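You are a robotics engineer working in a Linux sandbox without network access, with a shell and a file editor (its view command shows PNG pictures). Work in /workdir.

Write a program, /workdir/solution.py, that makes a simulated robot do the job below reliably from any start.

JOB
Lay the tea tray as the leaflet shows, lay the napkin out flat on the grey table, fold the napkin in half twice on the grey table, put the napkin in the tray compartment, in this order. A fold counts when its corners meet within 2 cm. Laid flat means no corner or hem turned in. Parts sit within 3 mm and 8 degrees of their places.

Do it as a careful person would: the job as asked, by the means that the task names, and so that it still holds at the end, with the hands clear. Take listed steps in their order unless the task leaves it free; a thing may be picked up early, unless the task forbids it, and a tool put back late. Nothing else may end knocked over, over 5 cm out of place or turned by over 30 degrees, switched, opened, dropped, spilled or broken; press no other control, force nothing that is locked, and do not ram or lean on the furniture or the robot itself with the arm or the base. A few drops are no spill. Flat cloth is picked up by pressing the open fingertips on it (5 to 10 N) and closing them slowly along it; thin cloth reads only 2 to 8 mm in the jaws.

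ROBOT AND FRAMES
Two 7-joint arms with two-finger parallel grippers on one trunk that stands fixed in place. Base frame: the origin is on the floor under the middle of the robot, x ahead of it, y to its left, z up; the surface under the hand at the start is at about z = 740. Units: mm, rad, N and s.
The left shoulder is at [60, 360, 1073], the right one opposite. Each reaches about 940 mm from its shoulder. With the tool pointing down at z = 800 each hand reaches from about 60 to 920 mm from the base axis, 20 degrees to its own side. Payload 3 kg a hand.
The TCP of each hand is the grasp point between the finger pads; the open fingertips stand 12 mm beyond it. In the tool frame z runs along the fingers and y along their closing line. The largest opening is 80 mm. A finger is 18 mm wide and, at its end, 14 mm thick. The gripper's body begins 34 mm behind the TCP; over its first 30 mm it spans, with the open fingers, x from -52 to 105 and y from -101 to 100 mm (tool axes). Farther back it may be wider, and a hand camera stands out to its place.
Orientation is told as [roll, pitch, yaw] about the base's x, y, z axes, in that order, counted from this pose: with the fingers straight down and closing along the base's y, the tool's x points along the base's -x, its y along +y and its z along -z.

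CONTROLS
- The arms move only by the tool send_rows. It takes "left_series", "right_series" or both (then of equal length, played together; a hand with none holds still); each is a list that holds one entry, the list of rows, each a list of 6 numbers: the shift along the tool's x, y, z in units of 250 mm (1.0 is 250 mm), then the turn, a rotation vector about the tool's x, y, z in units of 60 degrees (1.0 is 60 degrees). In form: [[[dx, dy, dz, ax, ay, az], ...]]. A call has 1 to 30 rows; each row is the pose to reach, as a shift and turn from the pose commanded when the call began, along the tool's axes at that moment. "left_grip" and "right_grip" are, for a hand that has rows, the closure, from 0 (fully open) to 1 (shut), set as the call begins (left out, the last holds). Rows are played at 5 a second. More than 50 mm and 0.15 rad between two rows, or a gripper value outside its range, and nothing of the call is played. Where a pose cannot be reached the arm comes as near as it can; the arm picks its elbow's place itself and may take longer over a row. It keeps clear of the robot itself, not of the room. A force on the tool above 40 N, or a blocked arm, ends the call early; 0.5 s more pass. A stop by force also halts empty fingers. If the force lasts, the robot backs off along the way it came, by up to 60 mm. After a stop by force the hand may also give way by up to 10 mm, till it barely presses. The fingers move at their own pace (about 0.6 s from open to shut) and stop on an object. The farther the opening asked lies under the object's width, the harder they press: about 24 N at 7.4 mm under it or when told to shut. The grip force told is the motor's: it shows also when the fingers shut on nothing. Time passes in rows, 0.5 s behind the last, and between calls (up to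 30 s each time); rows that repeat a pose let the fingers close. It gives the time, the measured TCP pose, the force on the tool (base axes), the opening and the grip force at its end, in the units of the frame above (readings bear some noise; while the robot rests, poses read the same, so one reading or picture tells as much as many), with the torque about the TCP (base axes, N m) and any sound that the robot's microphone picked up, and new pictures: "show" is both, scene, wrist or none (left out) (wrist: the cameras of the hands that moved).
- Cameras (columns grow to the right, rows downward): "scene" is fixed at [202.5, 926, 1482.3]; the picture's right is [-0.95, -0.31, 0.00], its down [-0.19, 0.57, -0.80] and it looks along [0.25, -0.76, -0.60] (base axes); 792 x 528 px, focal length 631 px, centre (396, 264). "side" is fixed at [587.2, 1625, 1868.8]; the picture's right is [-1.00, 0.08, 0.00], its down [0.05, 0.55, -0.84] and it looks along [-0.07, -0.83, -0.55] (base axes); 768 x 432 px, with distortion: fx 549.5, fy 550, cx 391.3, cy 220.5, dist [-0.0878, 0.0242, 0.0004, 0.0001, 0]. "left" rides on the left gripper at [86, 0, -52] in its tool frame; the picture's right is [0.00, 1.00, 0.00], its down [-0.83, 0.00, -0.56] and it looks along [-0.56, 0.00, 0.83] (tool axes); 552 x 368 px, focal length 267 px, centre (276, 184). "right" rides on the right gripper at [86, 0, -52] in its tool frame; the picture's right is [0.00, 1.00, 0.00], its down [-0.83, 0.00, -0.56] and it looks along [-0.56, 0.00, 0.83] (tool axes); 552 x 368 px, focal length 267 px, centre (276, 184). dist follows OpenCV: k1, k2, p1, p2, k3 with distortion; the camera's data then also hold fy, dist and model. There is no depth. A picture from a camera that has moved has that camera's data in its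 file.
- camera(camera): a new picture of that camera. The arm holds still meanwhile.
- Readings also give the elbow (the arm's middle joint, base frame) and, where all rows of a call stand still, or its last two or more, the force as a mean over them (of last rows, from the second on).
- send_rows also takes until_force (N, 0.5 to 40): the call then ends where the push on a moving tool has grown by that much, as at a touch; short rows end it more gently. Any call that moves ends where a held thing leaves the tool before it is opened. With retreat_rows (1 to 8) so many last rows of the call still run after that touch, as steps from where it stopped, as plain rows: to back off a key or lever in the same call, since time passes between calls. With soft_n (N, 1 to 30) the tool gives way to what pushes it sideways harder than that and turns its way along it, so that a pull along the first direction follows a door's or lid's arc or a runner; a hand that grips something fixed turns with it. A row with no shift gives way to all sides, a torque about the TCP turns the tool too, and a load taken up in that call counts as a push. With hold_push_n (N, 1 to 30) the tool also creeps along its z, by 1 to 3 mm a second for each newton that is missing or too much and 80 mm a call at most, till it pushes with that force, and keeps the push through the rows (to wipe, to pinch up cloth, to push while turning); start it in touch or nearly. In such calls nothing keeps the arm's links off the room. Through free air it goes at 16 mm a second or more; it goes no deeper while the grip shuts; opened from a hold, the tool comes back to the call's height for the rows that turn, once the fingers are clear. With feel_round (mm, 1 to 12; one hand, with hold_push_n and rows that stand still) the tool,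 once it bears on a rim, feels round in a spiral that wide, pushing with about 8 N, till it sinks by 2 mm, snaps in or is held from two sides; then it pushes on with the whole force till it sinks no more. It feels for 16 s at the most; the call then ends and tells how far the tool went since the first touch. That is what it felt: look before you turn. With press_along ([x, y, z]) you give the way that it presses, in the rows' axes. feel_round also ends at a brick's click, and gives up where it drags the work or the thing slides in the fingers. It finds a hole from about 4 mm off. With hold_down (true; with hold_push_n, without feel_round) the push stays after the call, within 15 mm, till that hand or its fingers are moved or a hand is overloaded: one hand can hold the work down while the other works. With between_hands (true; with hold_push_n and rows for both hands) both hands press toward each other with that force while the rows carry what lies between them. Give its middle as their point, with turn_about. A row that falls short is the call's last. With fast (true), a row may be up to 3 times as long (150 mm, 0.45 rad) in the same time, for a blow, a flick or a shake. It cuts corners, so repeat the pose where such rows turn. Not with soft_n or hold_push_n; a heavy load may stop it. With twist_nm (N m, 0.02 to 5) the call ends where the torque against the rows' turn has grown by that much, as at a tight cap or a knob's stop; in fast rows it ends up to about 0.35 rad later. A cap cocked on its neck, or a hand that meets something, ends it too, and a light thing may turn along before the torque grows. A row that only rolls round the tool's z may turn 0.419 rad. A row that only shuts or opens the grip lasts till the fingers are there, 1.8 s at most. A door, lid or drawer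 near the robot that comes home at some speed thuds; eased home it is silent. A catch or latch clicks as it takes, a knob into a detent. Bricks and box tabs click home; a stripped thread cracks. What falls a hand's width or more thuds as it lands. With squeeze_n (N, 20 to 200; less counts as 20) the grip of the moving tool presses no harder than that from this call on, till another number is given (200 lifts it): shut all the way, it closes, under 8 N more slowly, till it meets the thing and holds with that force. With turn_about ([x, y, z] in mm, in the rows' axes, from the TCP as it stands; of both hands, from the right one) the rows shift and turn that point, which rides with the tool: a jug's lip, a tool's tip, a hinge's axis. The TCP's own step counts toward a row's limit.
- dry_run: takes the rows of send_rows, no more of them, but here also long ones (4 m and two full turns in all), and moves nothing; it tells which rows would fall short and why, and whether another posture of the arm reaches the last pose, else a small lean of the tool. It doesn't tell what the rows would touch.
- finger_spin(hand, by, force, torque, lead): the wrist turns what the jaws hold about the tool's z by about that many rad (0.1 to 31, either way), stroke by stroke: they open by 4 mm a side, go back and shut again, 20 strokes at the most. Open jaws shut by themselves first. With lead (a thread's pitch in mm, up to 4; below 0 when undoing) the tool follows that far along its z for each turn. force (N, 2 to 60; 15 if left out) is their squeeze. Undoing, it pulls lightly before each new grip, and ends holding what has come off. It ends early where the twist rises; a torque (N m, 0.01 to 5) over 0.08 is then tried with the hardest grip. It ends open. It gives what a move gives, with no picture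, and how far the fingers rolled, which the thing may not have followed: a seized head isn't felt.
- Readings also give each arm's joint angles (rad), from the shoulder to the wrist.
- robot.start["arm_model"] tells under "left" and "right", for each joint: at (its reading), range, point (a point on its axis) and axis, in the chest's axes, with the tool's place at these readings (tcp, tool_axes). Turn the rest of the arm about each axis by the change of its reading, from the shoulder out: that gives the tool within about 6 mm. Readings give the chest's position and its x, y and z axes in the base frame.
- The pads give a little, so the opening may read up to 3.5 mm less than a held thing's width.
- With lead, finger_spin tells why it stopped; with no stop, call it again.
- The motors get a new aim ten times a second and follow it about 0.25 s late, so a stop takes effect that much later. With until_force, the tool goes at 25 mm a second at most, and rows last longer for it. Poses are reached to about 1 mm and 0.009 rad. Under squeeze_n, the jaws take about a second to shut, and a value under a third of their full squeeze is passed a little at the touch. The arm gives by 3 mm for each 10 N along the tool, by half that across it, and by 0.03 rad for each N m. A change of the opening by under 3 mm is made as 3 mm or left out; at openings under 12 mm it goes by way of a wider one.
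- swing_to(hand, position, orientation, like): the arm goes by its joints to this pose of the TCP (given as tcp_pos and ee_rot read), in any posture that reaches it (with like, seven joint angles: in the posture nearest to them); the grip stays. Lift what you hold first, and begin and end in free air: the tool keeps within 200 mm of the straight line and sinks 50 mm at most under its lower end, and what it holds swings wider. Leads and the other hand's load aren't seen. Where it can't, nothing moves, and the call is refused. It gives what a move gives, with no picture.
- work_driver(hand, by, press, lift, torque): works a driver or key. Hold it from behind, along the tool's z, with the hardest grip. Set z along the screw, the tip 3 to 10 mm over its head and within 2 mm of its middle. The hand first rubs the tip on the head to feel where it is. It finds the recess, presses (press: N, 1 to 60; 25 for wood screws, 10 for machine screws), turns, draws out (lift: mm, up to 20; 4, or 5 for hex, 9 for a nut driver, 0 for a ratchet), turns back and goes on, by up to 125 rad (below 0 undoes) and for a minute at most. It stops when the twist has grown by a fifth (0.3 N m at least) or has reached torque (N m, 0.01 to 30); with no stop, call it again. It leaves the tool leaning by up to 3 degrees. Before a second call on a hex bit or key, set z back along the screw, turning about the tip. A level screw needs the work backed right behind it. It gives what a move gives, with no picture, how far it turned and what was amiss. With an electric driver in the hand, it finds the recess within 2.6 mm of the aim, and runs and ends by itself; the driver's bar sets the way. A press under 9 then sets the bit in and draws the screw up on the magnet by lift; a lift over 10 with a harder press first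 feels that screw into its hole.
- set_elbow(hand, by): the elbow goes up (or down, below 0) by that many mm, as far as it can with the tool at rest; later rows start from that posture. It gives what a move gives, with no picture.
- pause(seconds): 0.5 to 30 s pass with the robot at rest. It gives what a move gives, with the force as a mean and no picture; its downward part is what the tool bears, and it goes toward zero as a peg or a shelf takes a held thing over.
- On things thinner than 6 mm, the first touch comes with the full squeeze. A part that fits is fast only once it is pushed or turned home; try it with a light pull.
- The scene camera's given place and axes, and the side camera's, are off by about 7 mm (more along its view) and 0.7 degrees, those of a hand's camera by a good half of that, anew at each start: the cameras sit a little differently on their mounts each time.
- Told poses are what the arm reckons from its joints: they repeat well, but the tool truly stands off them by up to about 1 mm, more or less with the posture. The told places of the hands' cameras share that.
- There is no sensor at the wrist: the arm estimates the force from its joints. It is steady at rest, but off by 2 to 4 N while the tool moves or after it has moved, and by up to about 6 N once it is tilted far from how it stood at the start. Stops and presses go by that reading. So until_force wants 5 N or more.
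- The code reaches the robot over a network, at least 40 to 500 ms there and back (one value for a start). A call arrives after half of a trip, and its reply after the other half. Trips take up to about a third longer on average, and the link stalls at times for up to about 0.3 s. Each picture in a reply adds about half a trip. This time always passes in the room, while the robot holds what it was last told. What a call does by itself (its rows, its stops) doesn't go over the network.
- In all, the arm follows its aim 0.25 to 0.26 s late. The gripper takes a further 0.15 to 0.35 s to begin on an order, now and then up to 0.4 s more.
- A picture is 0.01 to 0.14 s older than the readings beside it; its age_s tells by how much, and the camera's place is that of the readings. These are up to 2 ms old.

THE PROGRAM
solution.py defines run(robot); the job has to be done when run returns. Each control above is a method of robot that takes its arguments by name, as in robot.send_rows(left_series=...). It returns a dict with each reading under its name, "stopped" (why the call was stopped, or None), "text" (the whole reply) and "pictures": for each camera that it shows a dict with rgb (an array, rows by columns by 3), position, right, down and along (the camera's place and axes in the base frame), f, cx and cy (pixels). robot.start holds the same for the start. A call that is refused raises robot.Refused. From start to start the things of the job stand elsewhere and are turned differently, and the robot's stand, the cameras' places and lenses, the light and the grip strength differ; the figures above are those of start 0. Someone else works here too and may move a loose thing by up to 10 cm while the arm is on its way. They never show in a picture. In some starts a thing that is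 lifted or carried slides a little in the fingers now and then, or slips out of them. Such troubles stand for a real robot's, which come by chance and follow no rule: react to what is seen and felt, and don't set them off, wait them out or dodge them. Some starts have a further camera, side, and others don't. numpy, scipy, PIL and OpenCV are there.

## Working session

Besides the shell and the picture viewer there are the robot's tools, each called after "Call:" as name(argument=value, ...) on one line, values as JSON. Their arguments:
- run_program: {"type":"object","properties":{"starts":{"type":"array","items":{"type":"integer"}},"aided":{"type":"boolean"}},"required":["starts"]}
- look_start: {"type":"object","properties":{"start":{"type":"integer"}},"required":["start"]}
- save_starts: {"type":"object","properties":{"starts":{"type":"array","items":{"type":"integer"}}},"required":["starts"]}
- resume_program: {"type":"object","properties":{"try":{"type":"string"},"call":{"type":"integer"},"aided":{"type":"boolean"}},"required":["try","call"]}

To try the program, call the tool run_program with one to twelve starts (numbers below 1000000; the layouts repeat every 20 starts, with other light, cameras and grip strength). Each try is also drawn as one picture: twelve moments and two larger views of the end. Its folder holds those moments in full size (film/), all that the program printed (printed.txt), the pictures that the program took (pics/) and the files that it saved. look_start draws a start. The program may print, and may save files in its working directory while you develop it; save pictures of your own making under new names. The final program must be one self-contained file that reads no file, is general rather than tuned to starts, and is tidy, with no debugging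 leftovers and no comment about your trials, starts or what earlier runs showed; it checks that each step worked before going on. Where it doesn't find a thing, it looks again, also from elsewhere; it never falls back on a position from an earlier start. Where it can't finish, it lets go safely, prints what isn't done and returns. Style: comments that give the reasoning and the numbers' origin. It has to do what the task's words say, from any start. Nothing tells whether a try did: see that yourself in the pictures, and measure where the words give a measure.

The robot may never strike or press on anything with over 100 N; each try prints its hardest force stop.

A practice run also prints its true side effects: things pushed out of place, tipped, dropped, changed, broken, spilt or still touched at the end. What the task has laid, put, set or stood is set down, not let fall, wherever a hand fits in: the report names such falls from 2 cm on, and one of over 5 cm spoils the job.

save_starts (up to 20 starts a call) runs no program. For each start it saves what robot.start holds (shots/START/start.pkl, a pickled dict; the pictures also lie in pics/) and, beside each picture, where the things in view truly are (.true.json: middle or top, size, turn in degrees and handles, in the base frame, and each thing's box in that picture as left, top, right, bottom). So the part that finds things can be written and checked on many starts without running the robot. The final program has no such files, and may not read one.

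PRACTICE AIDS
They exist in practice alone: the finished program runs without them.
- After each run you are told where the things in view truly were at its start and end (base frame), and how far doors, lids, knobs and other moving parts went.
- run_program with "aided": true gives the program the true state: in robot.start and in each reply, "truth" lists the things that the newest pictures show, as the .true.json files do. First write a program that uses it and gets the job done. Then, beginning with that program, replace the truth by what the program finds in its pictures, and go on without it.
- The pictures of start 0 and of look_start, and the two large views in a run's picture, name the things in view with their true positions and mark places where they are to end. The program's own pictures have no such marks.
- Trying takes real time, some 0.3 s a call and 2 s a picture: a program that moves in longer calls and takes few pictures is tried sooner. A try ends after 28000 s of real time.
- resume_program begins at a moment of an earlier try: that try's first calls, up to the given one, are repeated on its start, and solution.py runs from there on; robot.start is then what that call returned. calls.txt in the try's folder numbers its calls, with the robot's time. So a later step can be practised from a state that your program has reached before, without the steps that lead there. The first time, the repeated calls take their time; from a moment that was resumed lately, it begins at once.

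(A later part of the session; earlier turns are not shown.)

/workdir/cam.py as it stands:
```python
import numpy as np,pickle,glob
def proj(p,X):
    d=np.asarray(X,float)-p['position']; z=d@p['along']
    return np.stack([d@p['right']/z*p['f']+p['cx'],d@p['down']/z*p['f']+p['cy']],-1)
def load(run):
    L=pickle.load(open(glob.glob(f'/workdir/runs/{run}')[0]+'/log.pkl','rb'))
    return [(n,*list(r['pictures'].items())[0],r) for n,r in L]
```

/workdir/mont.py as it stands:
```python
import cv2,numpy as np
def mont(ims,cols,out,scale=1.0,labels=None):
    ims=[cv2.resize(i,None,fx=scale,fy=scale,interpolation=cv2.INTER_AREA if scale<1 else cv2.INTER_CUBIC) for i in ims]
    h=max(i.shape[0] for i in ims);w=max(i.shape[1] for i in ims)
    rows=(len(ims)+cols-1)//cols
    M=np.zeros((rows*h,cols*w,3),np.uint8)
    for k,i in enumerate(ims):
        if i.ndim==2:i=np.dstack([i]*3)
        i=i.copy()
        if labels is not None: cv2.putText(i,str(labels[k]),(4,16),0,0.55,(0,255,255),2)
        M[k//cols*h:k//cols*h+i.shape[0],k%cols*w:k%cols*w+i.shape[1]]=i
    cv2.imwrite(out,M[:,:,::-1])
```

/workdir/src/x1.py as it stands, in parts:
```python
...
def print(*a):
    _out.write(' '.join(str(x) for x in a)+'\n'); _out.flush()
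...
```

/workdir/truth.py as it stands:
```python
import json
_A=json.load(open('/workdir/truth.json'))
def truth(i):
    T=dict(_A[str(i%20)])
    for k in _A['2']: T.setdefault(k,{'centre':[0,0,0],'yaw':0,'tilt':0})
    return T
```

Call:
run_program(starts=[2,4,11,12,16,7], aided=true)

```text
start 2: the program ran to its end; ended at 531 s after 343 calls; force stops 0; side effects: none; picture: runs/025_start2/film.png
truly, at the start (base frame, mm): tea tray middle [515.0, -254.0, 752.0], turned 79.0 degrees; clay teapot middle [615.0, 443.0, 779.0], turned 145.0 degrees; tea infuser middle [436.0, 505.0, 773.0], turned -90.0 degrees; teapot lid middle [485.0, 409.0, 763.0], turned -137.0 degrees; cup saucer middle [383.0, 351.0, 756.0], turned -161.0 degrees; tea cup middle [361.0, 426.0, 769.0], turned -144.0 degrees; napkin middle [503.0, 99.0, 762.0], its own corners [[417.0, 90.0, 741.0], [461.0, 169.0, 741.0], [540.0, 165.0, 741.0], [539.0, -22.0, 741.0]], 25% lying open; grey table top [635.0, 58.0, 740.0], turned 90.0 degrees; tray compartment top [569.0, -265.0, 748.0], turned 79.0 degrees; leaflet middle [841.0, 131.0, 873.0], turned -86.0 degrees; white parts board middle [483.0, 425.0, 744.0], turned -76.0 degrees
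truly, at the end (base frame, mm): tea tray middle [515.0, -254.0, 752.0], turned 79.0 degrees; clay teapot middle [405.0, -276.0, 779.0], turned 79.0 degrees; tea infuser middle [405.0, -276.0, 795.0], turned -17.0 degrees; teapot lid middle [406.0, -275.0, 828.0], turned 78.0 degrees; cup saucer middle [427.0, -162.0, 756.0], turned 136.0 degrees; tea cup middle [427.0, -163.0, 776.0], turned 108.0 degrees; napkin middle [503.0, 99.0, 762.0], its own corners [[417.0, 90.0, 741.0], [461.0, 169.0, 741.0], [540.0, 165.0, 741.0], [539.0, -22.0, 741.0]], 25% lying open; grey table top [635.0, 58.0, 740.0], turned 90.0 degrees; tray compartment top [569.0, -265.0, 748.0], turned 79.0 degrees; white parts board middle [483.0, 425.0, 744.0], turned -76.0 degrees
truly, parts that move: pizza box left lid wing turns from 90 (shut) to 0 (open) degrees: 0 at the start, 0 to 0 on the way, 0 at the end

start 4: the program ran to its end; ended at 558 s after 322 calls; force stops 0; side effects: none; picture: runs/025_start4/film.png
truly, at the start (base frame, mm): tea tray middle [487.0, -267.0, 752.0], turned -155.0 degrees; clay teapot middle [574.0, 445.0, 779.0], turned -70.0 degrees; tea infuser middle [434.0, 510.0, 773.0], turned -89.0 degrees; teapot lid middle [435.0, 426.0, 763.0], turned -89.0 degrees; cup saucer middle [319.0, 388.0, 756.0], turned 29.0 degrees; tea cup middle [351.0, 514.0, 769.0], turned -89.0 degrees; napkin middle [508.0, 66.0, 761.0], its own corners [[414.0, 42.0, 741.0], [453.0, 141.0, 741.0], [524.0, 125.0, 743.0], [541.0, -47.0, 741.0]], 28% lying open; grey table top [585.0, 58.0, 740.0], turned 90.0 degrees; tray compartment top [464.0, -217.0, 748.0], turned -155.0 degrees; leaflet middle [809.0, 93.0, 873.0], turned -90.0 degrees
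truly, at the end (base frame, mm): tea tray middle [487.0, -267.0, 752.0], turned -155.0 degrees; clay teapot middle [571.0, -341.0, 779.0], turned -152.0 degrees; tea infuser middle [572.0, -342.0, 795.0], turned 149.0 degrees; teapot lid middle [573.0, -341.0, 828.0], turned 127.0 degrees; cup saucer middle [466.0, -392.0, 756.0], turned -116.0 degrees; tea cup middle [467.0, -391.0, 776.0], turned 124.0 degrees; napkin middle [508.0, 66.0, 761.0], its own corners [[414.0, 42.0, 741.0], [453.0, 141.0, 741.0], [524.0, 125.0, 743.0], [541.0, -47.0, 741.0]], 28% lying open; grey table top [585.0, 58.0, 740.0], turned 90.0 degrees; tray compartment top [464.0, -217.0, 748.0], turned -155.0 degrees; white parts board middle [449.0, 469.0, 744.0], turned -89.0 degrees
truly, parts that move: pizza box left lid wing turns from 90 (shut) to 0 (open) degrees: 0 at the start, 0 to 0 on the way, 0 at the end; pizza box left back ear turns from 90 (shut) to 0 (open) degrees: 0 at the start, 0 to 0 on the way, 0 at the end; pizza box left front ear turns from 90 (shut) to 0 (open) degrees: 0 at the start, 0 to 0 on the way, 0 at the end; pizza box lid turns from 90 (shut) to 0 (open) degrees: 0 at the start, 0 to 0 on the way, 0 at the end

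start 11: the program ran to its end; ended at 330 s after 140 calls; force stops 0; side effects: none; picture: runs/025_start11/film.png
truly, at the start (base frame, mm): tea tray middle [508.0, -182.0, 752.0], turned 118.0 degrees; clay teapot middle [625.0, 333.0, 777.0], turned 77.0 degrees; tea infuser middle [584.0, 501.0, 773.0], turned -174.0 degrees; teapot lid middle [458.0, 317.0, 761.0], turned -103.0 degrees; cup saucer middle [378.0, 374.0, 756.0], turned -90.0 degrees; tea cup middle [367.0, 500.0, 769.0], turned -32.0 degrees; napkin middle [575.0, 106.0, 763.0], its own corners [[494.0, 90.0, 741.0], [553.0, 168.0, 742.0], [643.0, 160.0, 741.0], [620.0, -22.0, 741.0]], 25% lying open; grey table top [635.0, 58.0, 740.0], turned 90.0 degrees; tray compartment top [557.0, -156.0, 748.0], turned 118.0 degrees; leaflet middle [844.0, -5.0, 873.0], turned -87.0 degrees; white parts board middle [477.0, 417.0, 744.0], turned -90.0 degrees
truly, at the end (base frame, mm): tea tray middle [508.0, -182.0, 752.0], turned 118.0 degrees; clay teapot middle [437.0, -269.0, 781.0], turned 117.0 degrees; tea infuser middle [584.0, 501.0, 773.0], turned -174.0 degrees; teapot lid middle [458.0, 317.0, 761.0], turned -103.0 degrees; cup saucer middle [378.0, 374.0, 756.0], turned -90.0 degrees; tea cup middle [367.0, 500.0, 769.0], turned -32.0 degrees; napkin middle [575.0, 106.0, 763.0], its own corners [[494.0, 90.0, 741.0], [553.0, 168.0, 742.0], [643.0, 160.0, 741.0], [620.0, -22.0, 741.0]], 25% lying open; tray compartment top [557.0, -156.0, 748.0], turned 118.0 degrees; white parts board middle [477.0, 417.0, 744.0], turned -90.0 degrees; leaflet middle [844.0, -5.0, 873.0], turned -87.0 degrees
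truly, parts that move: pizza box left lid wing turns from 90 (shut) to 0 (open) degrees: 0 at the start, 0 to 0 on the way, 0 at the end
Not done: the infuser is not in its place: no hand can take it as it lies

start 12: the program ran to its end; ended at 429 s after 287 calls; force stops 0; side effects: none; picture: runs/025_start12/film.png
truly, at the start (base frame, mm): tea tray middle [502.0, -114.0, 752.0], turned -54.0 degrees; clay teapot middle [607.0, 414.0, 779.0], turned 92.0 degrees; tea infuser middle [565.0, 594.0, 764.0], turned -18.0 degrees; teapot lid middle [502.0, 471.0, 763.0], turned 125.0 degrees; cup saucer middle [410.0, 405.0, 756.0], turned 7.0 degrees; tea cup middle [451.0, 585.0, 763.0], turned -4.0 degrees; napkin middle [521.0, 111.0, 762.0], its own corners [[441.0, 86.0, 741.0], [476.0, 185.0, 741.0], [568.0, 174.0, 746.0], [552.0, 5.0, 757.0]], 23% lying open; grey table top [635.0, 108.0, 740.0], turned 90.0 degrees; tray compartment top [457.0, -147.0, 748.0], turned -54.0 degrees; white parts board middle [511.0, 468.0, 744.0], turned -90.0 degrees; leaflet middle [837.0, 39.0, 873.0], turned -85.0 degrees
truly, at the end (base frame, mm): tea tray middle [502.0, -114.0, 752.0], turned -54.0 degrees; clay teapot middle [561.0, -19.0, 779.0], turned -54.0 degrees; tea infuser middle [561.0, -18.0, 795.0], turned 50.0 degrees; teapot lid middle [561.0, -17.0, 828.0], turned 3.0 degrees; cup saucer middle [629.0, -112.0, 756.0], turned -133.0 degrees; tea cup middle [629.0, -112.0, 776.0], turned -62.0 degrees; napkin middle [520.0, 110.0, 759.0], its own corners [[442.0, 87.0, 741.0], [470.0, 186.0, 741.0], [568.0, 174.0, 746.0], [551.0, 6.0, 748.0]], 23% lying open; grey table top [635.0, 108.0, 740.0], turned 90.0 degrees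; tray compartment top [457.0, -147.0, 748.0], turned -54.0 degrees; white parts board middle [511.0, 468.0, 744.0], turned -90.0 degrees

start 16: the program ran to its end; ended at 658 s after 423 calls; force stops 0; side effects: none; picture: runs/025_start16/film.png
truly, at the start (base frame, mm): tea tray middle [548.0, -278.0, 752.0], turned -83.0 degrees; clay teapot middle [599.0, 439.0, 779.0], turned -78.0 degrees; tea infuser middle [478.0, 567.0, 764.0], turned -96.0 degrees; teapot lid middle [487.0, 422.0, 763.0], turned 174.0 degrees; cup saucer middle [339.0, 409.0, 753.0], turned -19.0 degrees; tea cup middle [400.0, 524.0, 769.0], turned 75.0 degrees; napkin middle [521.0, 157.0, 758.0], its own corners [[442.0, 133.0, 741.0], [479.0, 235.0, 741.0], [588.0, 213.0, 741.0], [569.0, 46.0, 741.0]], 23% lying open; grey table top [635.0, 108.0, 740.0], turned 90.0 degrees; tray compartment top [494.0, -285.0, 748.0], turned -83.0 degrees; leaflet middle [762.0, 125.0, 873.0], turned -90.0 degrees; white parts board middle [496.0, 441.0, 744.0], turned -97.0 degrees; pizza box left back ear middle [684.0, 217.0, 1521.0], turned to 0.0 degrees (shut 90.0, open 0.0)
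truly, at the end (base frame, mm): tea tray middle [548.0, -277.0, 752.0], turned -83.0 degrees; clay teapot middle [646.0, -221.0, 779.0], turned -82.0 degrees; tea infuser middle [646.0, -222.0, 795.0], turned 7.0 degrees; teapot lid middle [647.0, -221.0, 828.0], turned 75.0 degrees; cup saucer middle [663.0, -337.0, 756.0], turned -144.0 degrees; tea cup middle [664.0, -337.0, 776.0], turned -175.0 degrees; napkin middle [521.0, 157.0, 758.0], its own corners [[442.0, 133.0, 741.0], [479.0, 235.0, 741.0], [588.0, 213.0, 741.0], [569.0, 46.0, 741.0]], 23% lying open; grey table top [635.0, 108.0, 740.0], turned 90.0 degrees; tray compartment top [494.0, -284.0, 748.0], turned -83.0 degrees; white parts board middle [496.0, 441.0, 744.0], turned -97.0 degrees; leaflet middle [762.0, 125.0, 873.0], turned -90.0 degrees
truly, parts that move: pizza box left back ear turns from 90 (shut) to 0 (open) degrees: 0 at the start, 0 to 0 on the way, 0 at the end; pizza box left lid wing turns from 90 (shut) to 0 (open) degrees: 0 at the start, 0 to 0 on the way, 0 at the end

start 7: the program ran to its end; ended at 566 s after 316 calls; force stops 0; side effects: none; picture: runs/025_start7/film.png
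truly, at the start (base frame, mm): tea tray middle [424.0, -111.0, 752.0], turned 0.0 degrees; clay teapot middle [548.0, 509.0, 779.0], turned 75.0 degrees; tea infuser middle [470.0, 407.0, 773.0], turned 103.0 degrees; teapot lid middle [398.0, 429.0, 763.0], turned -111.0 degrees; cup saucer middle [320.0, 457.0, 756.0], turned -111.0 degrees; tea cup middle [324.0, 557.0, 769.0], turned -177.0 degrees; napkin middle [521.0, 92.0, 763.0], its own corners [[422.0, 74.0, 741.0], [471.0, 165.0, 741.0], [546.0, 147.0, 742.0], [569.0, -15.0, 745.0]], 24% lying open; grey table top [585.0, 108.0, 740.0], turned 90.0 degrees; tray compartment top [424.0, -166.0, 748.0], turned 0.0 degrees; leaflet middle [743.0, 182.0, 873.0], turned -86.0 degrees; white parts board middle [427.0, 463.0, 744.0], turned -111.0 degrees
truly, at the end (base frame, mm): tea tray middle [424.0, -110.0, 752.0], turned 0.0 degrees; clay teapot middle [382.0, -6.0, 779.0], turned -3.0 degrees; tea infuser middle [381.0, -5.0, 795.0], turned 15.0 degrees; teapot lid middle [381.0, -4.0, 828.0], turned -134.0 degrees; cup saucer middle [497.0, -7.0, 756.0], turned 56.0 degrees; tea cup middle [497.0, -6.0, 776.0], turned 103.0 degrees; napkin middle [521.0, 92.0, 763.0], its own corners [[422.0, 74.0, 741.0], [471.0, 165.0, 741.0], [546.0, 147.0, 742.0], [569.0, -15.0, 745.0]], 24% lying open; grey table top [585.0, 108.0, 740.0], turned 90.0 degrees; tray compartment top [425.0, -165.0, 748.0], turned 0.0 degrees; white parts board middle [427.0, 463.0, 744.0], turned -111.0 degrees; leaflet middle [743.0, 182.0, 873.0], turned -86.0 degrees
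truly, parts that move: pizza box left lid wing turns from 90 (shut) to 0 (open) degrees: 0 at the start, 0 to 0 on the way, 0 at the end; pizza box left back ear turns from 90 (shut) to 0 (open) degrees: 0 at the start, 0 to 0 on the way, 0 at the end; pizza box left side turns from 90 (shut) to 0 (open) degrees: 0 at the start, 0 to 0 on the way, 0 at the end; pizza box lid turns from 90 (shut) to 0 (open) degrees: 0 at the start, 0 to 0 on the way, 0 at the end; pizza box left front ear turns from 90 (shut) to 0 (open) degrees: 0 at the start, 0 to 0 on the way, 0 at the end
```

```bash
cd /workdir; cat lg.sh; for s in 2 4 11 12 16 7; do echo "== $s"; grep -E "FAILED|NO CLEAR|REFUSED|out of reach|CHECK|Trace|Error" runs/025_start$s/out.txt | cut -c1-260; done
```

```text
#!/bin/bash
# lg.sh RUN_startN [grep pattern]
grep -v '^  #\|   spot' /workdir/runs/$1/out.txt | sed 's/array//g; s/np.float64//g; s/  */ /g; s/\(\.[0-9][0-9]\)[0-9]*/\1/g; s/\[ /[/g' | grep -E "${2:-.}" | cut -c1-${3:-190}
== 2
CHECK teapot 0.952 0.651 @[ 405 -275  782] err[-0.4 -0.4 -0.2] y80.7/80 t6.5/6 @[ 405 -276  779] err[-0.2 -0.6 -2.5] y79.1/80 t0.0/6 seat [ 4.9 -0.5  3. ] False
CHECK teapot 0.956 0.966 @[ 404 -276  779] err[-0.7 -0.3  0.1] y79.6/79 t0.3/0 @[ 404 -276  779] err[-0.6 -0.3  0.1] y79.6/79 t0.0/0 seat [ 0.3 -0.1  0.1] True
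FAILED it slipped out of the fingers
CHECK infuser 0.745 0.736 @[ 405 -275  794] err[ 0.1  0.5 -0.7] t1.3/0 @[ 405 -276  795] err[-0.3  0.2 -0.5] t0.0/0 seat [ 0.7 -0.2 -0.3] True
CHECK lid 0.875 0.877 @[ 405 -275  829] err[-0.8 -0.1  1. ] t0.8/0 @[ 405 -275  829] err[-0.7 -0.1  0.9] t0.0/0 seat [0.3 0.7 0.6] True
FAILED it is not where the fingers came to take it
FAILED it slipped out of the fingers
CHECK saucer 0.674 0.58 @[ 427 -162  756] err[-0.2 -0.1 -0.1] t10.4/0 @[ 427 -163  756] err[-0.2 -0.6 -0.1] t0.0/0 seat [-0.6 -0.5 -0.1] True
CHECK cup 0.892 0.898 @[ 427 -163  776] err[-0.2  0.1  0.1] t0.4/0 @[ 427 -163  776] err[-0.2  0.   0.2] t0.0/0 seat [ 0.6 -0.4  0.3] True
== 4
FAILED it slipped out of the fingers
CHECK teapot 0.932 0.965 @[ 571 -342  779] err[0.7 0.9 0.5] y-151.5/-151 t0.7/0 @[ 571 -342  780] err[0.9 0.8 0.7] y-151.5/-151 t0.0/0 seat [ 1.1 -0.4  0.7] True
CHECK infuser 0.872 0.842 @[ 573 -341  795] err[2.  1.1 0.4] t1.7/0 @[ 572 -341  796] err[1.4 0.7 0.7] t0.0/0 seat [-1.5 -0.2  0.3] True
CHECK lid 0.788 0.79 @[ 574 -341  829] err[0.9 0.2 1.4] t0.8/0 @[ 574 -341  829] err[0.9 0.2 1.4] t0.0/0 seat [-1.1  1.1 -0. ] True
FAILED it slipped out of the fingers
FAILED it slipped out of the fingers
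CHECK saucer 0.666 0.606 @[ 467 -392  756] err[ 1.4  0.5 -0.4] t7.7/0 @[ 467 -392  756] err[1.4 0.5 0.1] t0.0/0 seat [-1.  -0.5  0.1] True
CHECK cup 0.875 0.9 @[ 468 -392  777] err[ 1.1 -0.5  0.6] t1.1/0 @[ 468 -391  777] err[ 0.8 -0.3  0.7] t0.0/0 seat [-0.3 -0.1  0.6] True
== 11
CHECK teapot 0.946 0.755 @[ 437 -270  781] err[-0.  -0.5 -0.3] y117.3/117 t4.4/5 @[ 436 -270  780] err[-0.6 -1.  -0.9] y117.0/117 t0.0/5 seat [ 1.  -2.1  1.8] True
FAILED it is no longer where it was seen
FAILED it is not where the fingers came to take it
FAILED it is no longer where it was seen
FAILED it is not where the fingers came to take it
FAILED it is no longer where it was seen
FAILED it is not where the fingers came to take it
FAILED it is not where the fingers came to take it
FAILED no hand can take it as it lies
== 12
FAILED it slipped out of the fingers
CHECK teapot 0.98 0.975 @[561 -19 779] err[-0.3 -0.4  0.1] y-53.7/-54 t0.3/0 @[561 -19 779] err[-0.2 -0.4  0.1] y-53.8/-54 t0.0/0 seat [-0.3  0.1  0.1] True
CHECK infuser 0.789 0.806 @[561 -19 795] err[-0.2 -0.5 -0.3] t1.1/0 @[561 -19 795] err[-0.3 -0.9 -0.1] t0.0/0 seat [-0.5  0.1  0. ] True
CHECK lid 0.828 0.813 @[561 -18 829] err[-0.3 -0.7  0.7] t0.8/0 @[561 -18 829] err[-0.3 -0.8  0.9] t0.0/0 seat [ 0.8 -0.4  0.3] True
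CHECK saucer 0.644 0.653 @[ 629 -114  755] err[ 0.3 -0.5 -1.2] t3.3/0 @[ 629 -114  755] err[ 0.2 -0.5 -0.9] t0.0/0 seat [ 0.6  0.1 -0.9] True
CHECK cup 0.87 0.906 @[ 630 -112  776] err[ 1.1 -0.2 -0.2] t1.9/0 @[ 629 -112  776] err[ 0.5 -0.5  0.1] t0.0/0 seat [-1.4  0.3  1. ] True
== 16
FAILED it slipped out of the fingers
FAILED it slipped out of the fingers
CHECK teapot 0.946 0.935 @[ 646 -221  779] err[-0.1 -0.1 -0.3] y-82.0/-82 t0.3/0 @[ 646 -221  779] err[-0.  -0.1 -0.2] y-82.0/-82 t0.0/0 seat [-1.4  0.9 -0.2] True
CHECK infuser 0.836 0.839 @[ 646 -220  795] err[-0.5  0.6 -0.4] t1.3/0 @[ 646 -221  795] err[-0.9  0.2 -0.2] t0.0/0 seat [-0.4 -0.   0.2] True
FAILED it is not where the fingers came to take it
CHECK lid 0.891 0.886 @[ 645 -223  829] err[-0.6 -0.1  0.7] t0.6/0 @[ 645 -223  829] err[-0.7 -0.2  0.8] t0.0/0 seat [-2.6  1.   0.2] False
CHECK lid 0.859 0.894 @[ 646 -222  828] err[-0.6 -0.7  0.3] t0.7/0 @[ 646 -222  828] err[-0.6 -0.7  0.5] t0.0/0 seat [ 0.3 -0.7 -0. ] True
CHECK saucer 0.655 0.572 @[ 662 -337  755] err[ 0.4  0.1 -1.5] t13.4/0 @[ 662 -337  756] err[ 0.4 -0.  -0.3] t0.0/0 seat [-0.1  1.4 -0.3] True
FAILED it slipped out of the fingers
FAILED it slipped out of the fingers
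CHECK cup 0.928 0.898 @[ 662 -337  777] err[ 0.  -0.4  0.4] t6.9/5 @[ 660 -339  778] err[-1.7 -1.7  1.1] t0.0/5 seat [ 2.8 -0.7  2.4] False
CHECK cup 0.957 0.832 @[ 662 -337  778] err[ 0.3 -0.3  0.6] t7.8/6 @[ 661 -339  778] err[-1.5 -1.6  1.3] t0.0/6 seat [ 2.6 -0.5  2.6] False
CHECK cup 0.909 0.895 @[ 663 -337  776] err[-0.8 -0.4  0.3] t0.5/0 @[ 663 -337  776] err[-0.8 -0.3  0.3] t0.0/0 seat [-0.9  0.3  0.5] True
== 7
CHECK teapot 0.921 0.926 @[382  -6 779] err[-0.4 -0.1 -0.3] y-3.4/-3 t0.2/0 @[382  -6 779] err[-0.4 -0.1 -0.4] y-3.4/-3 t0.0/0 seat [ 1.5  1.7 -0.4] True
FAILED it is not where the fingers came to take it
FAILED it is not where the fingers came to take it
CHECK infuser 0.726 0.714 @[381  -5 795] err[-0.1  0.3 -0.3] t2.0/0 @[381  -5 795] err[-0.2 -0.5 -0.1] t0.0/0 seat [-0.8  0.5  0.5] True
CHECK lid 0.768 0.771 @[380  -4 828] err[-0.7 -0.3  0. ] t1.1/0 @[380  -4 828] err[-0.7 -0.4  0.1] t0.0/0 seat [-0.6  0.8 -0.5] True
CHECK saucer 0.485 0.5 @[496  -8 756] err[-0.5 -0.5  0.1] t9.5/0 @[496  -8 756] err[-0.7 -0.8 -0.1] t0.0/0 seat [-0.7 -0.7 -0.1] True
CHECK cup 0.856 0.855 @[496  -7 777] err[-0.5 -0.7  0.5] t0.7/0 @[497  -7 777] err[-0.3 -0.7  0.5] t0.0/0 seat [-0.4 -0.9  0.6] True
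```

```bash
cd /workdir; for s in 2 4 12 16; do echo "== $s"; grep -B4 "FAILED it slipped" runs/025_start$s/out.txt | sed 's/send_rows//; s/  */ /g' | cut -c1-230; done
```

```text
== 2
 #109 L[435.3,506.0,842.4][-0.0,0.0,-0.5] w50.9 F[2.1,1.5,-1.1] t174.0 rt226 
 #110 camera {'camera': 'left'} rt227 
HELD infuser [73.8] slid [-1. -0.5 0.4] @[436 507 813] err[0.2 1.7 0.2] t1.6/0
 #111 L[410.4,349.9,840.8][0.0,0.01,-0.86] w39.5 F[0.0,-0.1,-0.3] t176.2 stopped in row 6 (left hand): the held thing left the tool; the commanded pose is now the measured one rt230 
FAILED it slipped out of the fingers
--
 #262 camera {'camera': 'right'} rt496 
NEAR 0 0.821 [-0.3 0.1 0.2]
 #263 {'right_grip': 1.0} R[353.3,13.3,759.0][0.0,-0.0,1.11] w56.2 F[-1.05,-0.15,1.15] t414.0 rt498 
 #264 R[353.5,13.0,799.2][0.0,0.0,1.11] w46.4 F[-0.5,-0.6,-0.6] t415.5 stopped in row 3 (right hand): the held thing left the tool; the commanded pose is now the measured one rt499 
FAILED it slipped out of the fingers
== 4
 #34 L[573.4,444.2,822.5][0.0,-0.0,-0.69] w73.1 F[-0.2,-1.0,-1.8] t71.7 rt99 
 #35 camera {'camera': 'left'} rt100 
HELD teapot [93.3] slid [ 0.6 -0.2 -1.6] @[572 444 821] err[-2.3 -0.2 1.9] y-67.9/-70 t1.4/0
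 #36 L[484.5,331.0,818.8][-0.0,-0.0,-1.53] w31.0 F[0.5,-0.1,0.6] t74.7 stopped in row 8 (left hand): the held thing left the tool; the commanded pose is now the measured one rt104 
FAILED it slipped out of the fingers
--
 #198 L[318.9,387.4,807.7][0.0,0.4,-0.38] w56.5 F[0.5,-0.9,0.7] t350.7 rt416 
 #199 camera {'camera': 'left'} rt416 
HELD saucer [97.9] slid [-1. 0.1 0.1] @[317 387 796] err[-0.9 -0.5 0.5] t0.2/0
 #200 L[322.9,299.1,805.0][-0.01,0.3,-0.92] w0.0 F[-1.4,0.2,0.9] t353.4 stopped in row 6 (left hand): the held thing left the tool; the commanded pose is now the measured one rt419 
FAILED it slipped out of the fingers
--
 #217 L[346.0,355.8,802.9][0.15,0.05,0.77] w56.9 F[0.0,-0.9,-1.0] t383.5 rt454 
 #218 camera {'camera': 'left'} rt455 
HELD saucer [98.7] slid [-0.5 0.2 -0.5] @[345 357 793] err[-1.4 -0.9 1.1] t12.1/12
 #219 L[338.8,253.0,801.0][0.1,0.13,0.03] w29.5 F[-0.8,0.7,0.8] t386.4 stopped in row 7 (left hand): the held thing left the tool; the commanded pose is now the measured one rt458 
FAILED it slipped out of the fingers
== 12
 #57 R[354.1,167.2,814.4][0.0,0.0,1.32] w71.6 F[-1.0,-0.7,-2.3] t95.2 rt139 
 #58 camera {'camera': 'right'} rt140 
HELD teapot [90.9] slid [ 0.6 -0.6 -1.5] @[354 166 812] err[-0.2 -2.3 0.7] y89.2/90 t0.9/0
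 #59 R[487.8,46.3,867.7][-0.0,0.0,-0.3] w61.7 F[-0.7,0.0,0.0] t98.5 stopped in row 13 (right hand): the held thing left the tool; the commanded pose is now the measured one rt149 
FAILED it slipped out of the fingers
== 16
 #32 camera {'camera': 'left'} rt96 
NEAR 0 0.784 [-0.6 0.7 0.2]
 #33 {'left_grip': 1.0} L[598.3,438.1,782.8][0.0,0.0,-0.83] w73.0 F[-0.39,-0.5,1.6] t63.9 rt98 
 #34 L[598.0,438.5,822.6][0.0,-0.0,-0.83] w59.7 F[-1.3,-1.5,-0.4] t65.2 stopped in row 3 (left hand): the held thing left the tool; the commanded pose is now the measured one rt99 
FAILED it slipped out of the fingers
--
 #72 R[354.1,167.8,813.3][0.0,0.0,0.16] w73.0 F[0.0,1.2,-2.6] t123.3 rt166 
 #73 camera {'camera': 'right'} rt167 
HELD teapot [86.4] slid [ 0.4 -1.8 -0.5] @[354 167 811] err[-0. -0.9 0.2] y-142.1/-141 t1.0/0
 #74 R[460.5,25.5,844.9][0.0,0.0,0.53] w23.4 F[0.1,0.8,-0.8] t125.8 stopped in row 7 (right hand): the held thing left the tool; the commanded pose is now the measured one rt172 
FAILED it slipped out of the fingers
--
 #300 camera {'camera': 'left'} rt594 
NEAR 0 0.869 [-0.7 0.2 0.8]
 #301 {'left_grip': 1.0} L[400.6,522.0,785.8][0.0,0.3,-0.36] w50.2 F[0.33,-0.31,3.13] t476.0 rt595 
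 #302 L[400.6,522.2,826.2][0.0,0.3,-0.36] w40.3 F[-0.4,-0.2,0.8] t477.3 stopped in row 3 (left hand): the held thing left the tool; the commanded pose is now the measured one rt597 
FAILED it slipped out of the fingers
--
 #316 camera {'camera': 'left'} rt620 
NEAR 0 0.914 [-0.5 0. 0.4]
 #317 {'left_grip': 1.0} L[400.4,521.2,786.1][0.0,0.3,-0.45] w49.8 F[1.38,-1.7,2.59] t499.9 rt621 
 #318 L[400.4,521.4,826.2][-0.0,0.3,-0.45] w39.7 F[0.2,-1.5,0.5] t501.3 stopped in row 3 (left hand): the held thing left the tool; the commanded pose is now the measured one rt622 
FAILED it slipped out of the fingers
```

```bash
cd /workdir; ./lg.sh 025_start11 "NEAR|FAILED|INSPECT|FOUND|PLAN" | tail -42; for s in 2 7 16; do echo == $s; ./lg.sh 025_start$s "NEAR|FAILED|INSPECT|FOUND|PLAN" | grep -B4 "not where"; done
```

```text
FOUND infuser 0.63 @[384 -166 775] err[-199.9 -667.1 2. ] t78.1/0
INSPECT left teapot 0.98 @[623 333 777] err[-1.8 0.3 0.1] y76.9/77 t18.0/17
PLAN teapot left [414. 170. 740.] 9.72 ((-1.26), ([0.3, -0.1]), (0.40))
NEAR 50 0.98 [-0.1 -0.5 -1.6]
NEAR 0 0.98 [-0.1 -0.5 -1. ]
NEAR 0 0.84 [-0.2 0.1 -0.6]
INSPECT right teapot 0.98 @[415 168 771] err[0.2 -0.7 -0.5] y107.0/107 t0.0/0
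PLAN teapot right None 8.23 ((2.39), ([0., 0.]), (0.62))
NEAR 50 0.97 [0.1 -0.1 0.4]
NEAR 0 0.95 [0.4 -0.1 0.7]
NEAR 0 0.59 [0.9 -0.4 0.7]
INSPECT right infuser 0.36 @[305 -131 768] err[-279.1 -632.2 -5.3] t80.0/0
FAILED it is no longer where it was seen
FOUND infuser 0.64 @[564 154 763] err[-19.7 -346.6 -10.4] t82.2/0
INSPECT right infuser 0.55 @[420 314 773] err[-163.8 -186.8 0.4] t17.2/0
PLAN infuser left [414. 170. 740.] 9.78 ((-0.71), ([0. , -0.3]), (0.37))
NEAR 50 0.13 [3.7 3.2 1.2]
FAILED it is not where the fingers came to take it
FOUND infuser 0.64 @[385 -170 777] err[-199.1 -671.3 3.6] t90.9/0
INSPECT right infuser 0.43 @[378 -172 776] err[-205.7 -673.2 2.7] t97.3/0
FAILED it is no longer where it was seen
FOUND infuser 0.61 @[564 153 761] err[-19.5 -348.3 -12.2] t82.8/0
INSPECT right infuser 0.50 @[426 319 772] err[-158.1 -182.5 -1.5] t28.7/0
PLAN infuser left [414. 170. 740.] 9.26 ((-0.27), ([-0.1, -0.5]), (0.93))
NEAR 50 0.27 [6.1 5. -7.8]
FAILED it is not where the fingers came to take it
FOUND infuser 0.60 @[383 -167 775] err[-201. -667.9 2. ] t77.3/0
INSPECT right infuser 0.37 @[302 -129 762] err[-281.8 -630.3 -11.1] t81.4/0
FAILED it is no longer where it was seen
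FOUND infuser 0.59 @[564 152 760] err[-19.6 -348.5 -13.3] t83.9/0
INSPECT right infuser 0.47 @[414 325 769] err[-169.8 -176.4 -3.7] t0.0/0
PLAN infuser left [414. 170. 740.] 9.77 ((-0.75), ([0., -0.]), (0.12))
NEAR 50 0.10 [-2.8 -0.5 0.1]
FAILED it is not where the fingers came to take it
FOUND infuser 0.62 @[557 159 766] err[-26.9 -341.7 -6.8] t95.2/0
INSPECT right infuser 0.55 @[415 319 773] err[-168.6 -182.5 -0.3] t11.8/0
PLAN infuser left [414. 170. 740.] 9.87 ((-0.50), ([0.2, 0. ]), (0.37))
NEAR 50 0.11 [-2.9 -1.2 -2.3]
FAILED it is not where the fingers came to take it
FOUND infuser 0.70 @[563 154 767] err[-20.7 -346.7 -6.3] t87.4/0
INSPECT right infuser 0.59 @[459 319 768] err[-125.4 -182.1 -4.6] t177.2/0
FAILED no hand can take it as it lies
== 2
PLAN saucer left [354. 14. 740.] 9.63 ((-0.47), ([0.2, -0.1]), (0.38))
NEAR 50 0.89 [-0.1 -0.2 0.5]
NEAR 0 0.91 [-0.3 0.1 0.1]
NEAR 0 0.03 [-1.3 -0.9 0.5]
FAILED it is not where the fingers came to take it
== 7
INSPECT right infuser 0.63 @[342 158 765] err[-0.1 -0.7 -0.5] t0.0/0
PLAN infuser right None 9.69 ((1.80), ([0., -0.]), (0.04))
NEAR 50 0.54 [0.1 -0.1 0.7]
NEAR 0 0.06 [0.1 -0.4 0.7]
FAILED it is not where the fingers came to take it
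FOUND infuser 0.85 @[351 254 768] err[-0.4 4.2 2.8] t170.7/0
INSPECT left infuser 0.55 @[227 121 773] err[-124.2 -129.1 7.8] t99.8/0
PLAN infuser left [354. 146. 740.] 3.42 ((-1.87), ([-0.3, -1. ]), (0.24))
NEAR 50 0.16 [0. -0.4 1. ]
FAILED it is not where the fingers came to take it
== 16
INSPECT left lid 0.96 @[487 421 764] err[-0.4 -0.6 1.1] t0.0/0
PLAN lid left [354. 170. 740.] 9.58 ((-0.57), ([-0., 0.]), (0.06))
NEAR 50 0.86 [-0. -0. 0.3]
NEAR 0 0 [0. 1.7 -1.2]
FAILED it is not where the fingers came to take it
```

```bash
cd /workdir; cat src/things.py; cat show.py; cat lib.py
```

```text
# ---------------------------------------------------------------- the things and their measures
# All in mm, taken from close-up pictures of the things. Each frame has its origin
# in the middle of the thing's underside.

TABLE_HALF, BOARD_HALF, TRAY_HALF, LEAFLET_HALF = vec(345, 637), vec(140, 90), vec(120, 162), vec(96, 210)
BOARD_TOP, TRAY_FLOOR, TRAY_RIM, TRAY_WALL, LEAFLET_TOP = 8.0, 8.0, 24.0, 5.75, 265.0
BIG_RING, SMALL_RING, COMPARTMENT = vec(-43, 104.1, TRAY_FLOOR), vec(74.2, 104.1, TRAY_FLOOR), vec(0, -55, TRAY_FLOOR)
COMPARTMENT_HALF, DIVIDER_Y = vec(113, 100), 52.0


def tray_edges(view, pose):
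    eye, edges = local(pose, view.camera.p), []
    for outward, distance, ends in sides(TRAY_HALF):
        # From outside a wall its foot is the tray's outline, from inside its top.
        edges.append(line_edges(view, pose, *ends + UP * TRAY_RIM * (eye @ outward < distance), outward, WARM, 16))
        if eye @ outward < distance - 40:
            edges.append(line_edges(view, pose, *ends + UP * TRAY_RIM - outward * TRAY_WALL, -outward, LIGHT, 16))
    for (centre, radius), side in itertools.product(((BIG_RING, 30.3), (SMALL_RING, 24.25)), (-1, 1)):
        edges.append(circle_edges(view, pose, centre + 3 * UP, radius - 2.85 * side, side, WARM))
    return edges


def board_edges(view, pose):
    return [line_edges(view, pose, *ends + UP * BOARD_TOP, outward, LIGHT, 30) for outward, _, ends in sides(BOARD_HALF)]


def pad_edges(view, pose):
    """The outline of the dark pads of the fully open fingers, in the tool frame."""
    corners = vec([9.5, 40, 8.7], [9.5, 48.9, 8.7], [9.5, 48.9, -5.2], [-9.5, 48.9, -5.2], [-9.5, 40, -5.2])
    edges = []
    for pad in (corners, corners * vec(1, -1, 1)):
        edges += [line_edges(view, pose, 0.9 * a + 0.1 * b, 0.1 * a + 0.9 * b, 0.1 * (pad.mean(0) - (a + b) / 2), LIGHT, 9)
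                  for a, b in zip(pad, pad[1:])]
    return edges


def turned(*profile):
    """Points of a convex piece made on the wheel, from its (radius, height) pairs."""
    return np.vstack([circle(radius, z) for radius, z in profile])


def tube(*stations):
    """Points of a tube along (x, height, radius) stations in the plane y = 0."""
    stations = vec(*stations)
    line = np.insert(stations[:, :2], 1, 0, axis=1)
    spokes = circle(1.0, 0.0, 12)
    return np.vstack([point + radius * (spokes[:, :1] * np.cross(way, [0, 1, 0]) + spokes[:, 1:2] * vec(0, 1, 0))
                      for point, way, radius in zip(line, unit(np.gradient(line, axis=0)), stations[:, 2])])


class Part:
    """A piece of the tea set as a union of convex pieces, of which the first goes into its seat.

    rims: radius and height of circles that show from above; grip: its width and the TCP's height where it is held;
    tilts: the other angles at which it can come to rest on a level surface.
    """

    def __init__(self, name, colour, channel, pieces, rims, grip, tilts):
        self.name, self.colour, self.channel, self.pieces, self.rims, self.tilts = name, colour, channel, pieces, rims, tilts
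        self.width, self.grip_height = grip
        self.points = np.vstack(pieces)
        self.middle = UP * self.points[:, 2].max() / 2

    def edges(self, view, pose, skip=0):
        pixels = [view.project(apply(pose, piece)) for piece in self.pieces]
        hulls = [cv2.convexHull(p.astype(np.float32), returnPoints=False)[:, 0] for p in pixels]
        corners = [p[hull] for p, hull in zip(pixels, hulls)]
        steps = [np.roll(c, -1, 0) - c for c in corners]
        normals = [-across(unit(step)) for step in steps]
        spacing = max(norm(step).sum() for step in steps) / 56
        kept = []
        for k in range(skip, len(hulls)):
            walked = np.concatenate([[0], np.cumsum(norm(steps[k]))])
            share, index = np.modf(np.interp(np.arange(0, walked[-1] - 0.01, spacing), walked, np.arange(len(walked))))
            index, ring = index.astype(int), self.pieces[k][hulls[k]]
            points = ring[index] + share[:, None] * (np.roll(ring, -1, 0) - ring)[index]
            seen, free = view.project(apply(pose, points)), np.ones(len(points), bool)
            for other in set(range(len(hulls))) - {k}:
                free &= (seen @ normals[other].T - np.sum(corners[other] * normals[other], 1)).max(1) > 1
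            kept.append((points[free], normals[k][index[free]]))
        edges = [Edges(*map(np.vstack, zip(*kept)), self.channel)]
        return edges + [circle_edges(view, pose, z * UP, radius, -1, ANY)
                        for radius, z in self.rims if unit(local(pose, view.camera.p) - z * UP)[2] > 0.25]

    def seated_edges(self, view, pose):
        return self.edges(view, pose, skip=1)

    def hide(self, view, pose):
        for piece in self.pieces:
            view.hide(apply(pose, piece))


TEAPOT = Part("teapot", "clay", CLAY, [
    turned((25.5, 0), (25.5, 5)),
    turned((25.5, 5), (32.7, 12), (36.5, 24), (36.8, 31), (35.5, 40), (31.3, 50), (26.4, 55.5)),
    turned((26.4, 55.5), (26.4, 62)),
    tube((33, 47.5, 3.5), (46, 49.5, 3.5), (54, 48.5, 3.5), (59, 42.5, 3.5), (60, 35.5, 3.5), (59, 27.5, 3.5),
         (54, 21.5, 3.5), (48, 19.5, 3.5), (36, 18.5, 3.5)),
    tube((-36, 27.5, 7.4), (-50.5, 35.6, 5.5)),
    tube((-50.5, 35.6, 5.5), (-60, 56, 3.8))], rims=[(22.3, 62)], grip=(74, 34), tilts=(88,))
INFUSER = Part("infuser", "steel", ANY, [
    turned((18.7, 0), (19.8, 2), (21.3, 40)),
    turned((26.6, 40.5), (26.6, 49.5))], rims=[(18.2, 49.5), (26.6, 49.5)], grip=(51, 54), tilts=(80, 180))
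LID = Part("lid", "clay", CLAY, [
    turned((16.4, 0), (16.4, 7)),
    turned((26.4, 8), (26.4, 9.8), (6.3, 16.5)),
    turned((6.3, 16.5), (7.9, 27), (5.9, 31))], rims=[(5.9, 31)], grip=(16, 31), tilts=(135,))
SAUCER = Part("saucer", "black", DARK, [
    turned((20, 0), (20, 4)),
    turned((20, 4), (28.4, 10.8), (28.9, 16))], rims=[(15.9, 9.4)], grip=(57, 19), tilts=(180,))
CUP = Part("cup", "green", GREEN, [
    turned((14.4, 0), (14.4, 6)),
    turned((14.4, 6), (22.4, 17), (26, 42))], rims=[(22.8, 42)], grip=(50, 38), tilts=(65, 85, 180))

# The leaflet's steps in their order: what each part goes on (None: the tray) and where it then stands on that.
SEATS = {TEAPOT: (None, BIG_RING), INFUSER: (TEAPOT, 22 * UP), LID: (INFUSER, 43 * UP),
         SAUCER: (None, SMALL_RING), CUP: (SAUCER, 7 * UP)}


# ---------------------------------------------------------------- finding the things

# How far a fit may go from its first guess: shifts in mm, then turns in rad.
FREE = vec(10, 10, 10, 0.3, 0.3, 0.3)
UPRIGHT = vec(10, 10, 10, 1e-5, 1e-5, 0.3)
LEVEL = vec(30, 30, 1e-3, 1e-5, 1e-5, 0.2)


def tilt_of(pose):
    return norm(lean_of(pose.R[:, 2]))


def upright(part, pose):
    R = tipped(lean_of(pose.R[:, 2])).T @ pose.R
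    return Pose(apply(pose, part.middle) - part.middle, R)


def rough_mount(picture):
    """How far the camera is off its told place, by where the open fingers' pads show."""
    view, steps = View(picture, np.zeros(6)), np.linspace(-12, 12, 21)
    _, pads = scan([view], view.tool, pad_edges, box(steps, steps, 1.5 * steps) @ view.told.R.T, over=5)
    return np.concatenate([(view.tool.p - pads.p) @ view.told.R, np.zeros(3)])


def fine_mount(pictures, mount, pose, model):
    """The camera's mount and a level thing's pose that together explain the thing and the pads in all pictures."""
    views, bare = [View(picture, mount).hide_fingers(80) for picture in pictures], [View(p, mount) for p in pictures[-2:]]
    unknown = np.concatenate([np.zeros(6), mount])
    for reach in (10, 7, 4, 2, 2):
        for view in views + bare:
            view.camera = nudged(view.told, unknown[6:])
        thing = edge_misfit(views, [nudged(pose, unknown[:6])] * len(views), model, reach)
        pads = edge_misfit(bare, [view.tool for view in bare], pad_edges, min(reach, 5))

        def misses(x):
            return np.concatenate([thing([nudged(pose, x[:6])] * len(views), [nudged(v.told, x[6:]) for v in views]),
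                                   pads([view.tool for view in bare], [nudged(v.told, x[6:]) for v in bare])])
        # The mounts are told to be off by about 4 mm, more along the view, and 0.4 degrees.
        unknown = solve(misses, unknown, np.concatenate([LEVEL, vec(4, 4, 6, 0.007, 0.007, 0.007)]), reach)
    return unknown[6:], nudged(pose, unknown[:6])


def rest_attitudes(part):
    """Ways the part may lie: upright, propped on the board's edge (about 22 degrees), or tipped over."""
    bearings = np.radians(np.arange(0, 360, 15))
    if part is TEAPOT:
        return [turn(b * UP) @ turn([np.radians(roll), 0, 0]) for roll in (0, 88, -88) for b in bearings]
    return [tipped(np.radians(tilt) * heading(b)) for tilt in (0, 22, *part.tilts)
            for b in bearings[::{0: 24, 22: 3, 180: 24}.get(tilt, 1)]]


def likeness(views, pose, part, model=None):
    """How well the pictures bear out the part at this pose, by its edges and its colour (0 to 1)."""
    borne, shown = agreement(views, pose, model or part.edges)
    if part is not INFUSER:
        covered = [view.covered_by(apply(pose, part.pieces[1])) & view.clear for view in views]
        coloured = sum((view.colour(part.colour) & area).sum() for view, area in zip(views, covered))
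        borne *= min(1.0, coloured / (0.5 * np.sum(covered) + 1))
    return borne * min(1.0, shown / 0.3)


def settle(views, part, guesses, ground):
    """Fits the part from each guess; gives the best (likeness, pose). ground(points) is the height of what is under them."""
    scale = np.mean([view.focal / norm(view.camera.p - guesses[0].p) for view in views])  # px a mm

    def fitted(guess, freedom=FREE):
        pose = fit(views, guess, part.edges, freedom, (3 + 4 * scale, 2 + 2 * scale, 3, 2))
        points = apply(pose, part.points)
        # A disc has the same outline either way up, but the wrong way up it would float.
        gap = abs(np.min(points[:, 2] - ground(points)))
        return likeness(views, pose, part) * np.interp(gap, (3, 9), (1, 0.8)) * (0.93 if pose.R[2, 2] < -0.3 else 1), pose

    score, pose = max(map(fitted, guesses), key=first)
    if score < 0.85:
        tips = [compose(pose, Pose(part.middle - R @ part.middle, R)) for R in map(tipped, circle(0.22, 0, 6))]
        score, pose = max((score, pose), *map(fitted, tips), key=first)
    if tilt_of(pose) < 0.35:
        # A small tilt hardly shows from above, so it has to fit clearly better than none.
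        level_score, level = fitted(upright(part, pose), UPRIGHT)
        if level_score > (0.9 if len(views) > 1 else 0.8) * score:
            return level_score, level
    return score, pose


def recognise(views, part, spot, ground):
    """The best (likeness, pose) of the part within 20 mm of a spot on the table."""
    guesses = []
    scale = np.mean([view.focal / norm(view.camera.p - at(spot, TABLE)) for view in views])
    for R in rest_attitudes(part):
        pose = Pose(at(spot - (R @ part.middle)[:2], ground(spot) - (part.points @ R[2]).min()), R)
        guesses.append(scan(views, pose, part.edges, grid((20, 20), 4), over=2 + 4 * scale))
    return settle(views, part, [pose for _, pose in guesses[:1] + sorted(guesses[1:], key=first)[-6:]], ground)


def find_part(views, part, chart, allowed, ground):
    """Tries the spots where the part's colour gathers, the strongest first."""
    evidence = ndimage.gaussian_filter(chart.share(views, part.colour, TABLE + BOARD_TOP + part.middle[2]) * allowed,
                                       15 / chart.cell)
    best = (0.0, None)
    for _ in range(5):
        spot = chart.points[np.unravel_index(evidence.argmax(), evidence.shape)]
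        if evidence.max() < 0.1 or best[0] > 0.7:
            break
        evidence[norm(chart.points - spot) < 45] = 0
        near = sorted((view for view in views if view.shows(at(spot + circle(25, 0, 8)[:, :2], TABLE + 25)).mean() > 0.4),
                      key=lambda view: norm(view.camera.p - at(spot, TABLE)))[:3]
        if near:
            best = max(best, recognise(near, part, spot, ground), key=first)
            dbg("   spot", part.name, spot, best[0])
    return best
import sys,pickle,glob
from mont import *
d=sorted(glob.glob('/workdir/runs/'+sys.argv[1]+'*'))[-1]
L=pickle.load(open(d+'/log.pkl','rb'))
sel=eval('list(range(len(L)))['+sys.argv[2]+']') if len(sys.argv)>2 and ':' in sys.argv[2] else (eval('['+sys.argv[2]+']') if len(sys.argv)>2 else range(len(L)))
ims=[];lab=[]
for k in sel:
    n,r=L[k];c,p=list(r['pictures'].items())[0];im=p['rgb']
    if c in('left','right'):im=im[::-1,::-1]
    else: im=cv2.resize(im,(552,368),interpolation=cv2.INTER_AREA)
    ims.append(np.ascontiguousarray(im));lab.append(f'{k} {c} {n}')
mont(ims,int(sys.argv[3]) if len(sys.argv)>3 else 3,'v/a.jpg',float(sys.argv[4]) if len(sys.argv)>4 else 1,lab)
# dev: load the src modules into one namespace
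import os,glob,pickle
def dbg(*a): pass
for _f in ('core','see','things','room','parts','cloth_eye','cloth'):
    if os.path.exists(f'/workdir/src/{_f}.py'): exec(compile(open(f'/workdir/src/{_f}.py').read(),_f+'.py','exec'))
from cam import load
from mont import mont
from truth import truth
np.set_printoptions(suppress=True,precision=2,linewidth=220)
def draw(pic,view,items,scale=2,crop=None):
    im=cv2.resize(pic['rgb'],None,fx=scale,fy=scale,interpolation=cv2.INTER_CUBIC)
    for pose,model in items:
        for e in model(view,pose):
            for u in view.project(apply(pose,e.points)):
                if abs(u).max()<2000: cv2.circle(im,tuple(np.round(((u+.5)*scale-.5)*16).astype(int)),16,(0,255,255),-1,cv2.LINE_AA,4)
    return im
```

```bash
cd /workdir; grep -n -B12 -A1 "FOUND infuser" runs/025_start11/out.txt | grep -E "spot infuser|FOUND infuser|camera" | head -20; grep -B1 "NEAR 0 0.0[0-9]* \|NEAR 0 0 " runs/025_start{2,7,16}/out.txt | cut -c1-100; python3 - <<E
import pickle
for s in (11,2,7,16):
    L=pickle.load(open(f'runs/025_start{s}/log.pkl','rb')); print(s,[(i,n.strip()) for i,(n,r) in enumerate(L)][:14 if s==11 else 0])
E
```

```text
34-   spot infuser [585. 509.] 0.443
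35-   spot infuser [ 303. -406.] 0.443
36-   spot infuser [ 378. -184.] 0.638
37-   spot infuser [ 303. -361.] 0.638
38-   spot infuser [315. 674.] 0.638
39:FOUND infuser 0.638 @[ 384 -166  775] err[-199.9 -667.1    2. ] t78.1/0
114-   spot infuser [ 285.1 -145.1] 0.36
115-   spot infuser [ 294.1 -100.1] 0.36
119-  #77 camera {'camera': 'left'}    rt202 
120-  #78 camera {'camera': 'right'}    rt203 
121-   spot infuser [588. 509.] 0.453
122-   spot infuser [606. 467.] 0.453
123-   spot infuser [579. 170.] 0.64
124-   spot infuser [ 405. -169.] 0.64
125-   spot infuser [315. 674.] 0.64
126:FOUND infuser 0.64 @[564 154 763] err[ -19.7 -346.6  -10.4] t82.2/0
140-  #85 camera {'camera': 'left'}    rt232 
145-  #88 camera {'camera': 'left'}    rt235 
146-  #89 camera {'camera': 'right'}    rt236 
147-   spot infuser [585. 509.] 0.562
runs/025_start2/out.txt-  #224 camera {'camera': 'left'}    rt436 
runs/025_start2/out.txt:NEAR 0 0.0337 [-1.3 -0.9  0.5]
--
runs/025_start7/out.txt-  #102 camera {'camera': 'right'}    rt229 
runs/025_start7/out.txt:NEAR 0 0.0657 [ 0.1 -0.4  0.7]
--
runs/025_start16/out.txt-  #162 camera {'camera': 'left'}    rt348 
runs/025_start16/out.txt:NEAR 0 0 [ 0.   1.7 -1.2]
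11 [(0, '#2'), (1, '#3'), (2, '#5'), (3, '#6'), (4, '#8'), (5, '#10'), (6, '#12'), (7, '#15'), (8, '#17'), (9, '#19'), (10, '#21'), (11, '#22'), (12, '#24'), (13, '#26')]
2 []
7 []
16 []
```

```bash
cd /workdir; cat > shown.py <<'E'
# shown.py COLS SCALE RUN_startN:call,call ...  -> v/a.jpg   (pictures by call number)
import sys,pickle
from mont import *
ims=[];lab=[]
for a in sys.argv[3:]:
    run,calls=a.split(':'); L=pickle.load(open('/workdir/runs/'+run.replace('_','_start')+'/log.pkl','rb'))
    for c in calls.split(','):
        for n,r in L:
            k=int(n.split()[0][1:])
            if ('-' in c and int(c.split('-')[0])<=k<=int(c.split('-')[1])) or ('-' not in c and k==int(c)):
                cam,p=list(r['pictures'].items())[0];im=p['rgb']
                im=im[::-1,::-1] if cam in('left','right') else cv2.resize(im,(552,368),interpolation=cv2.INTER_AREA)
                ims.append(np.ascontiguousarray(im));lab.append(f'{run} {cam} {n}')
mont(ims,int(sys.argv[1]),'v/a.jpg',float(sys.argv[2]),lab)
E
python3 shown.py 3 0.8 025_11:21,22 025_2:222,224 025_7:102 025_16:162
```

```text
(no output)
```

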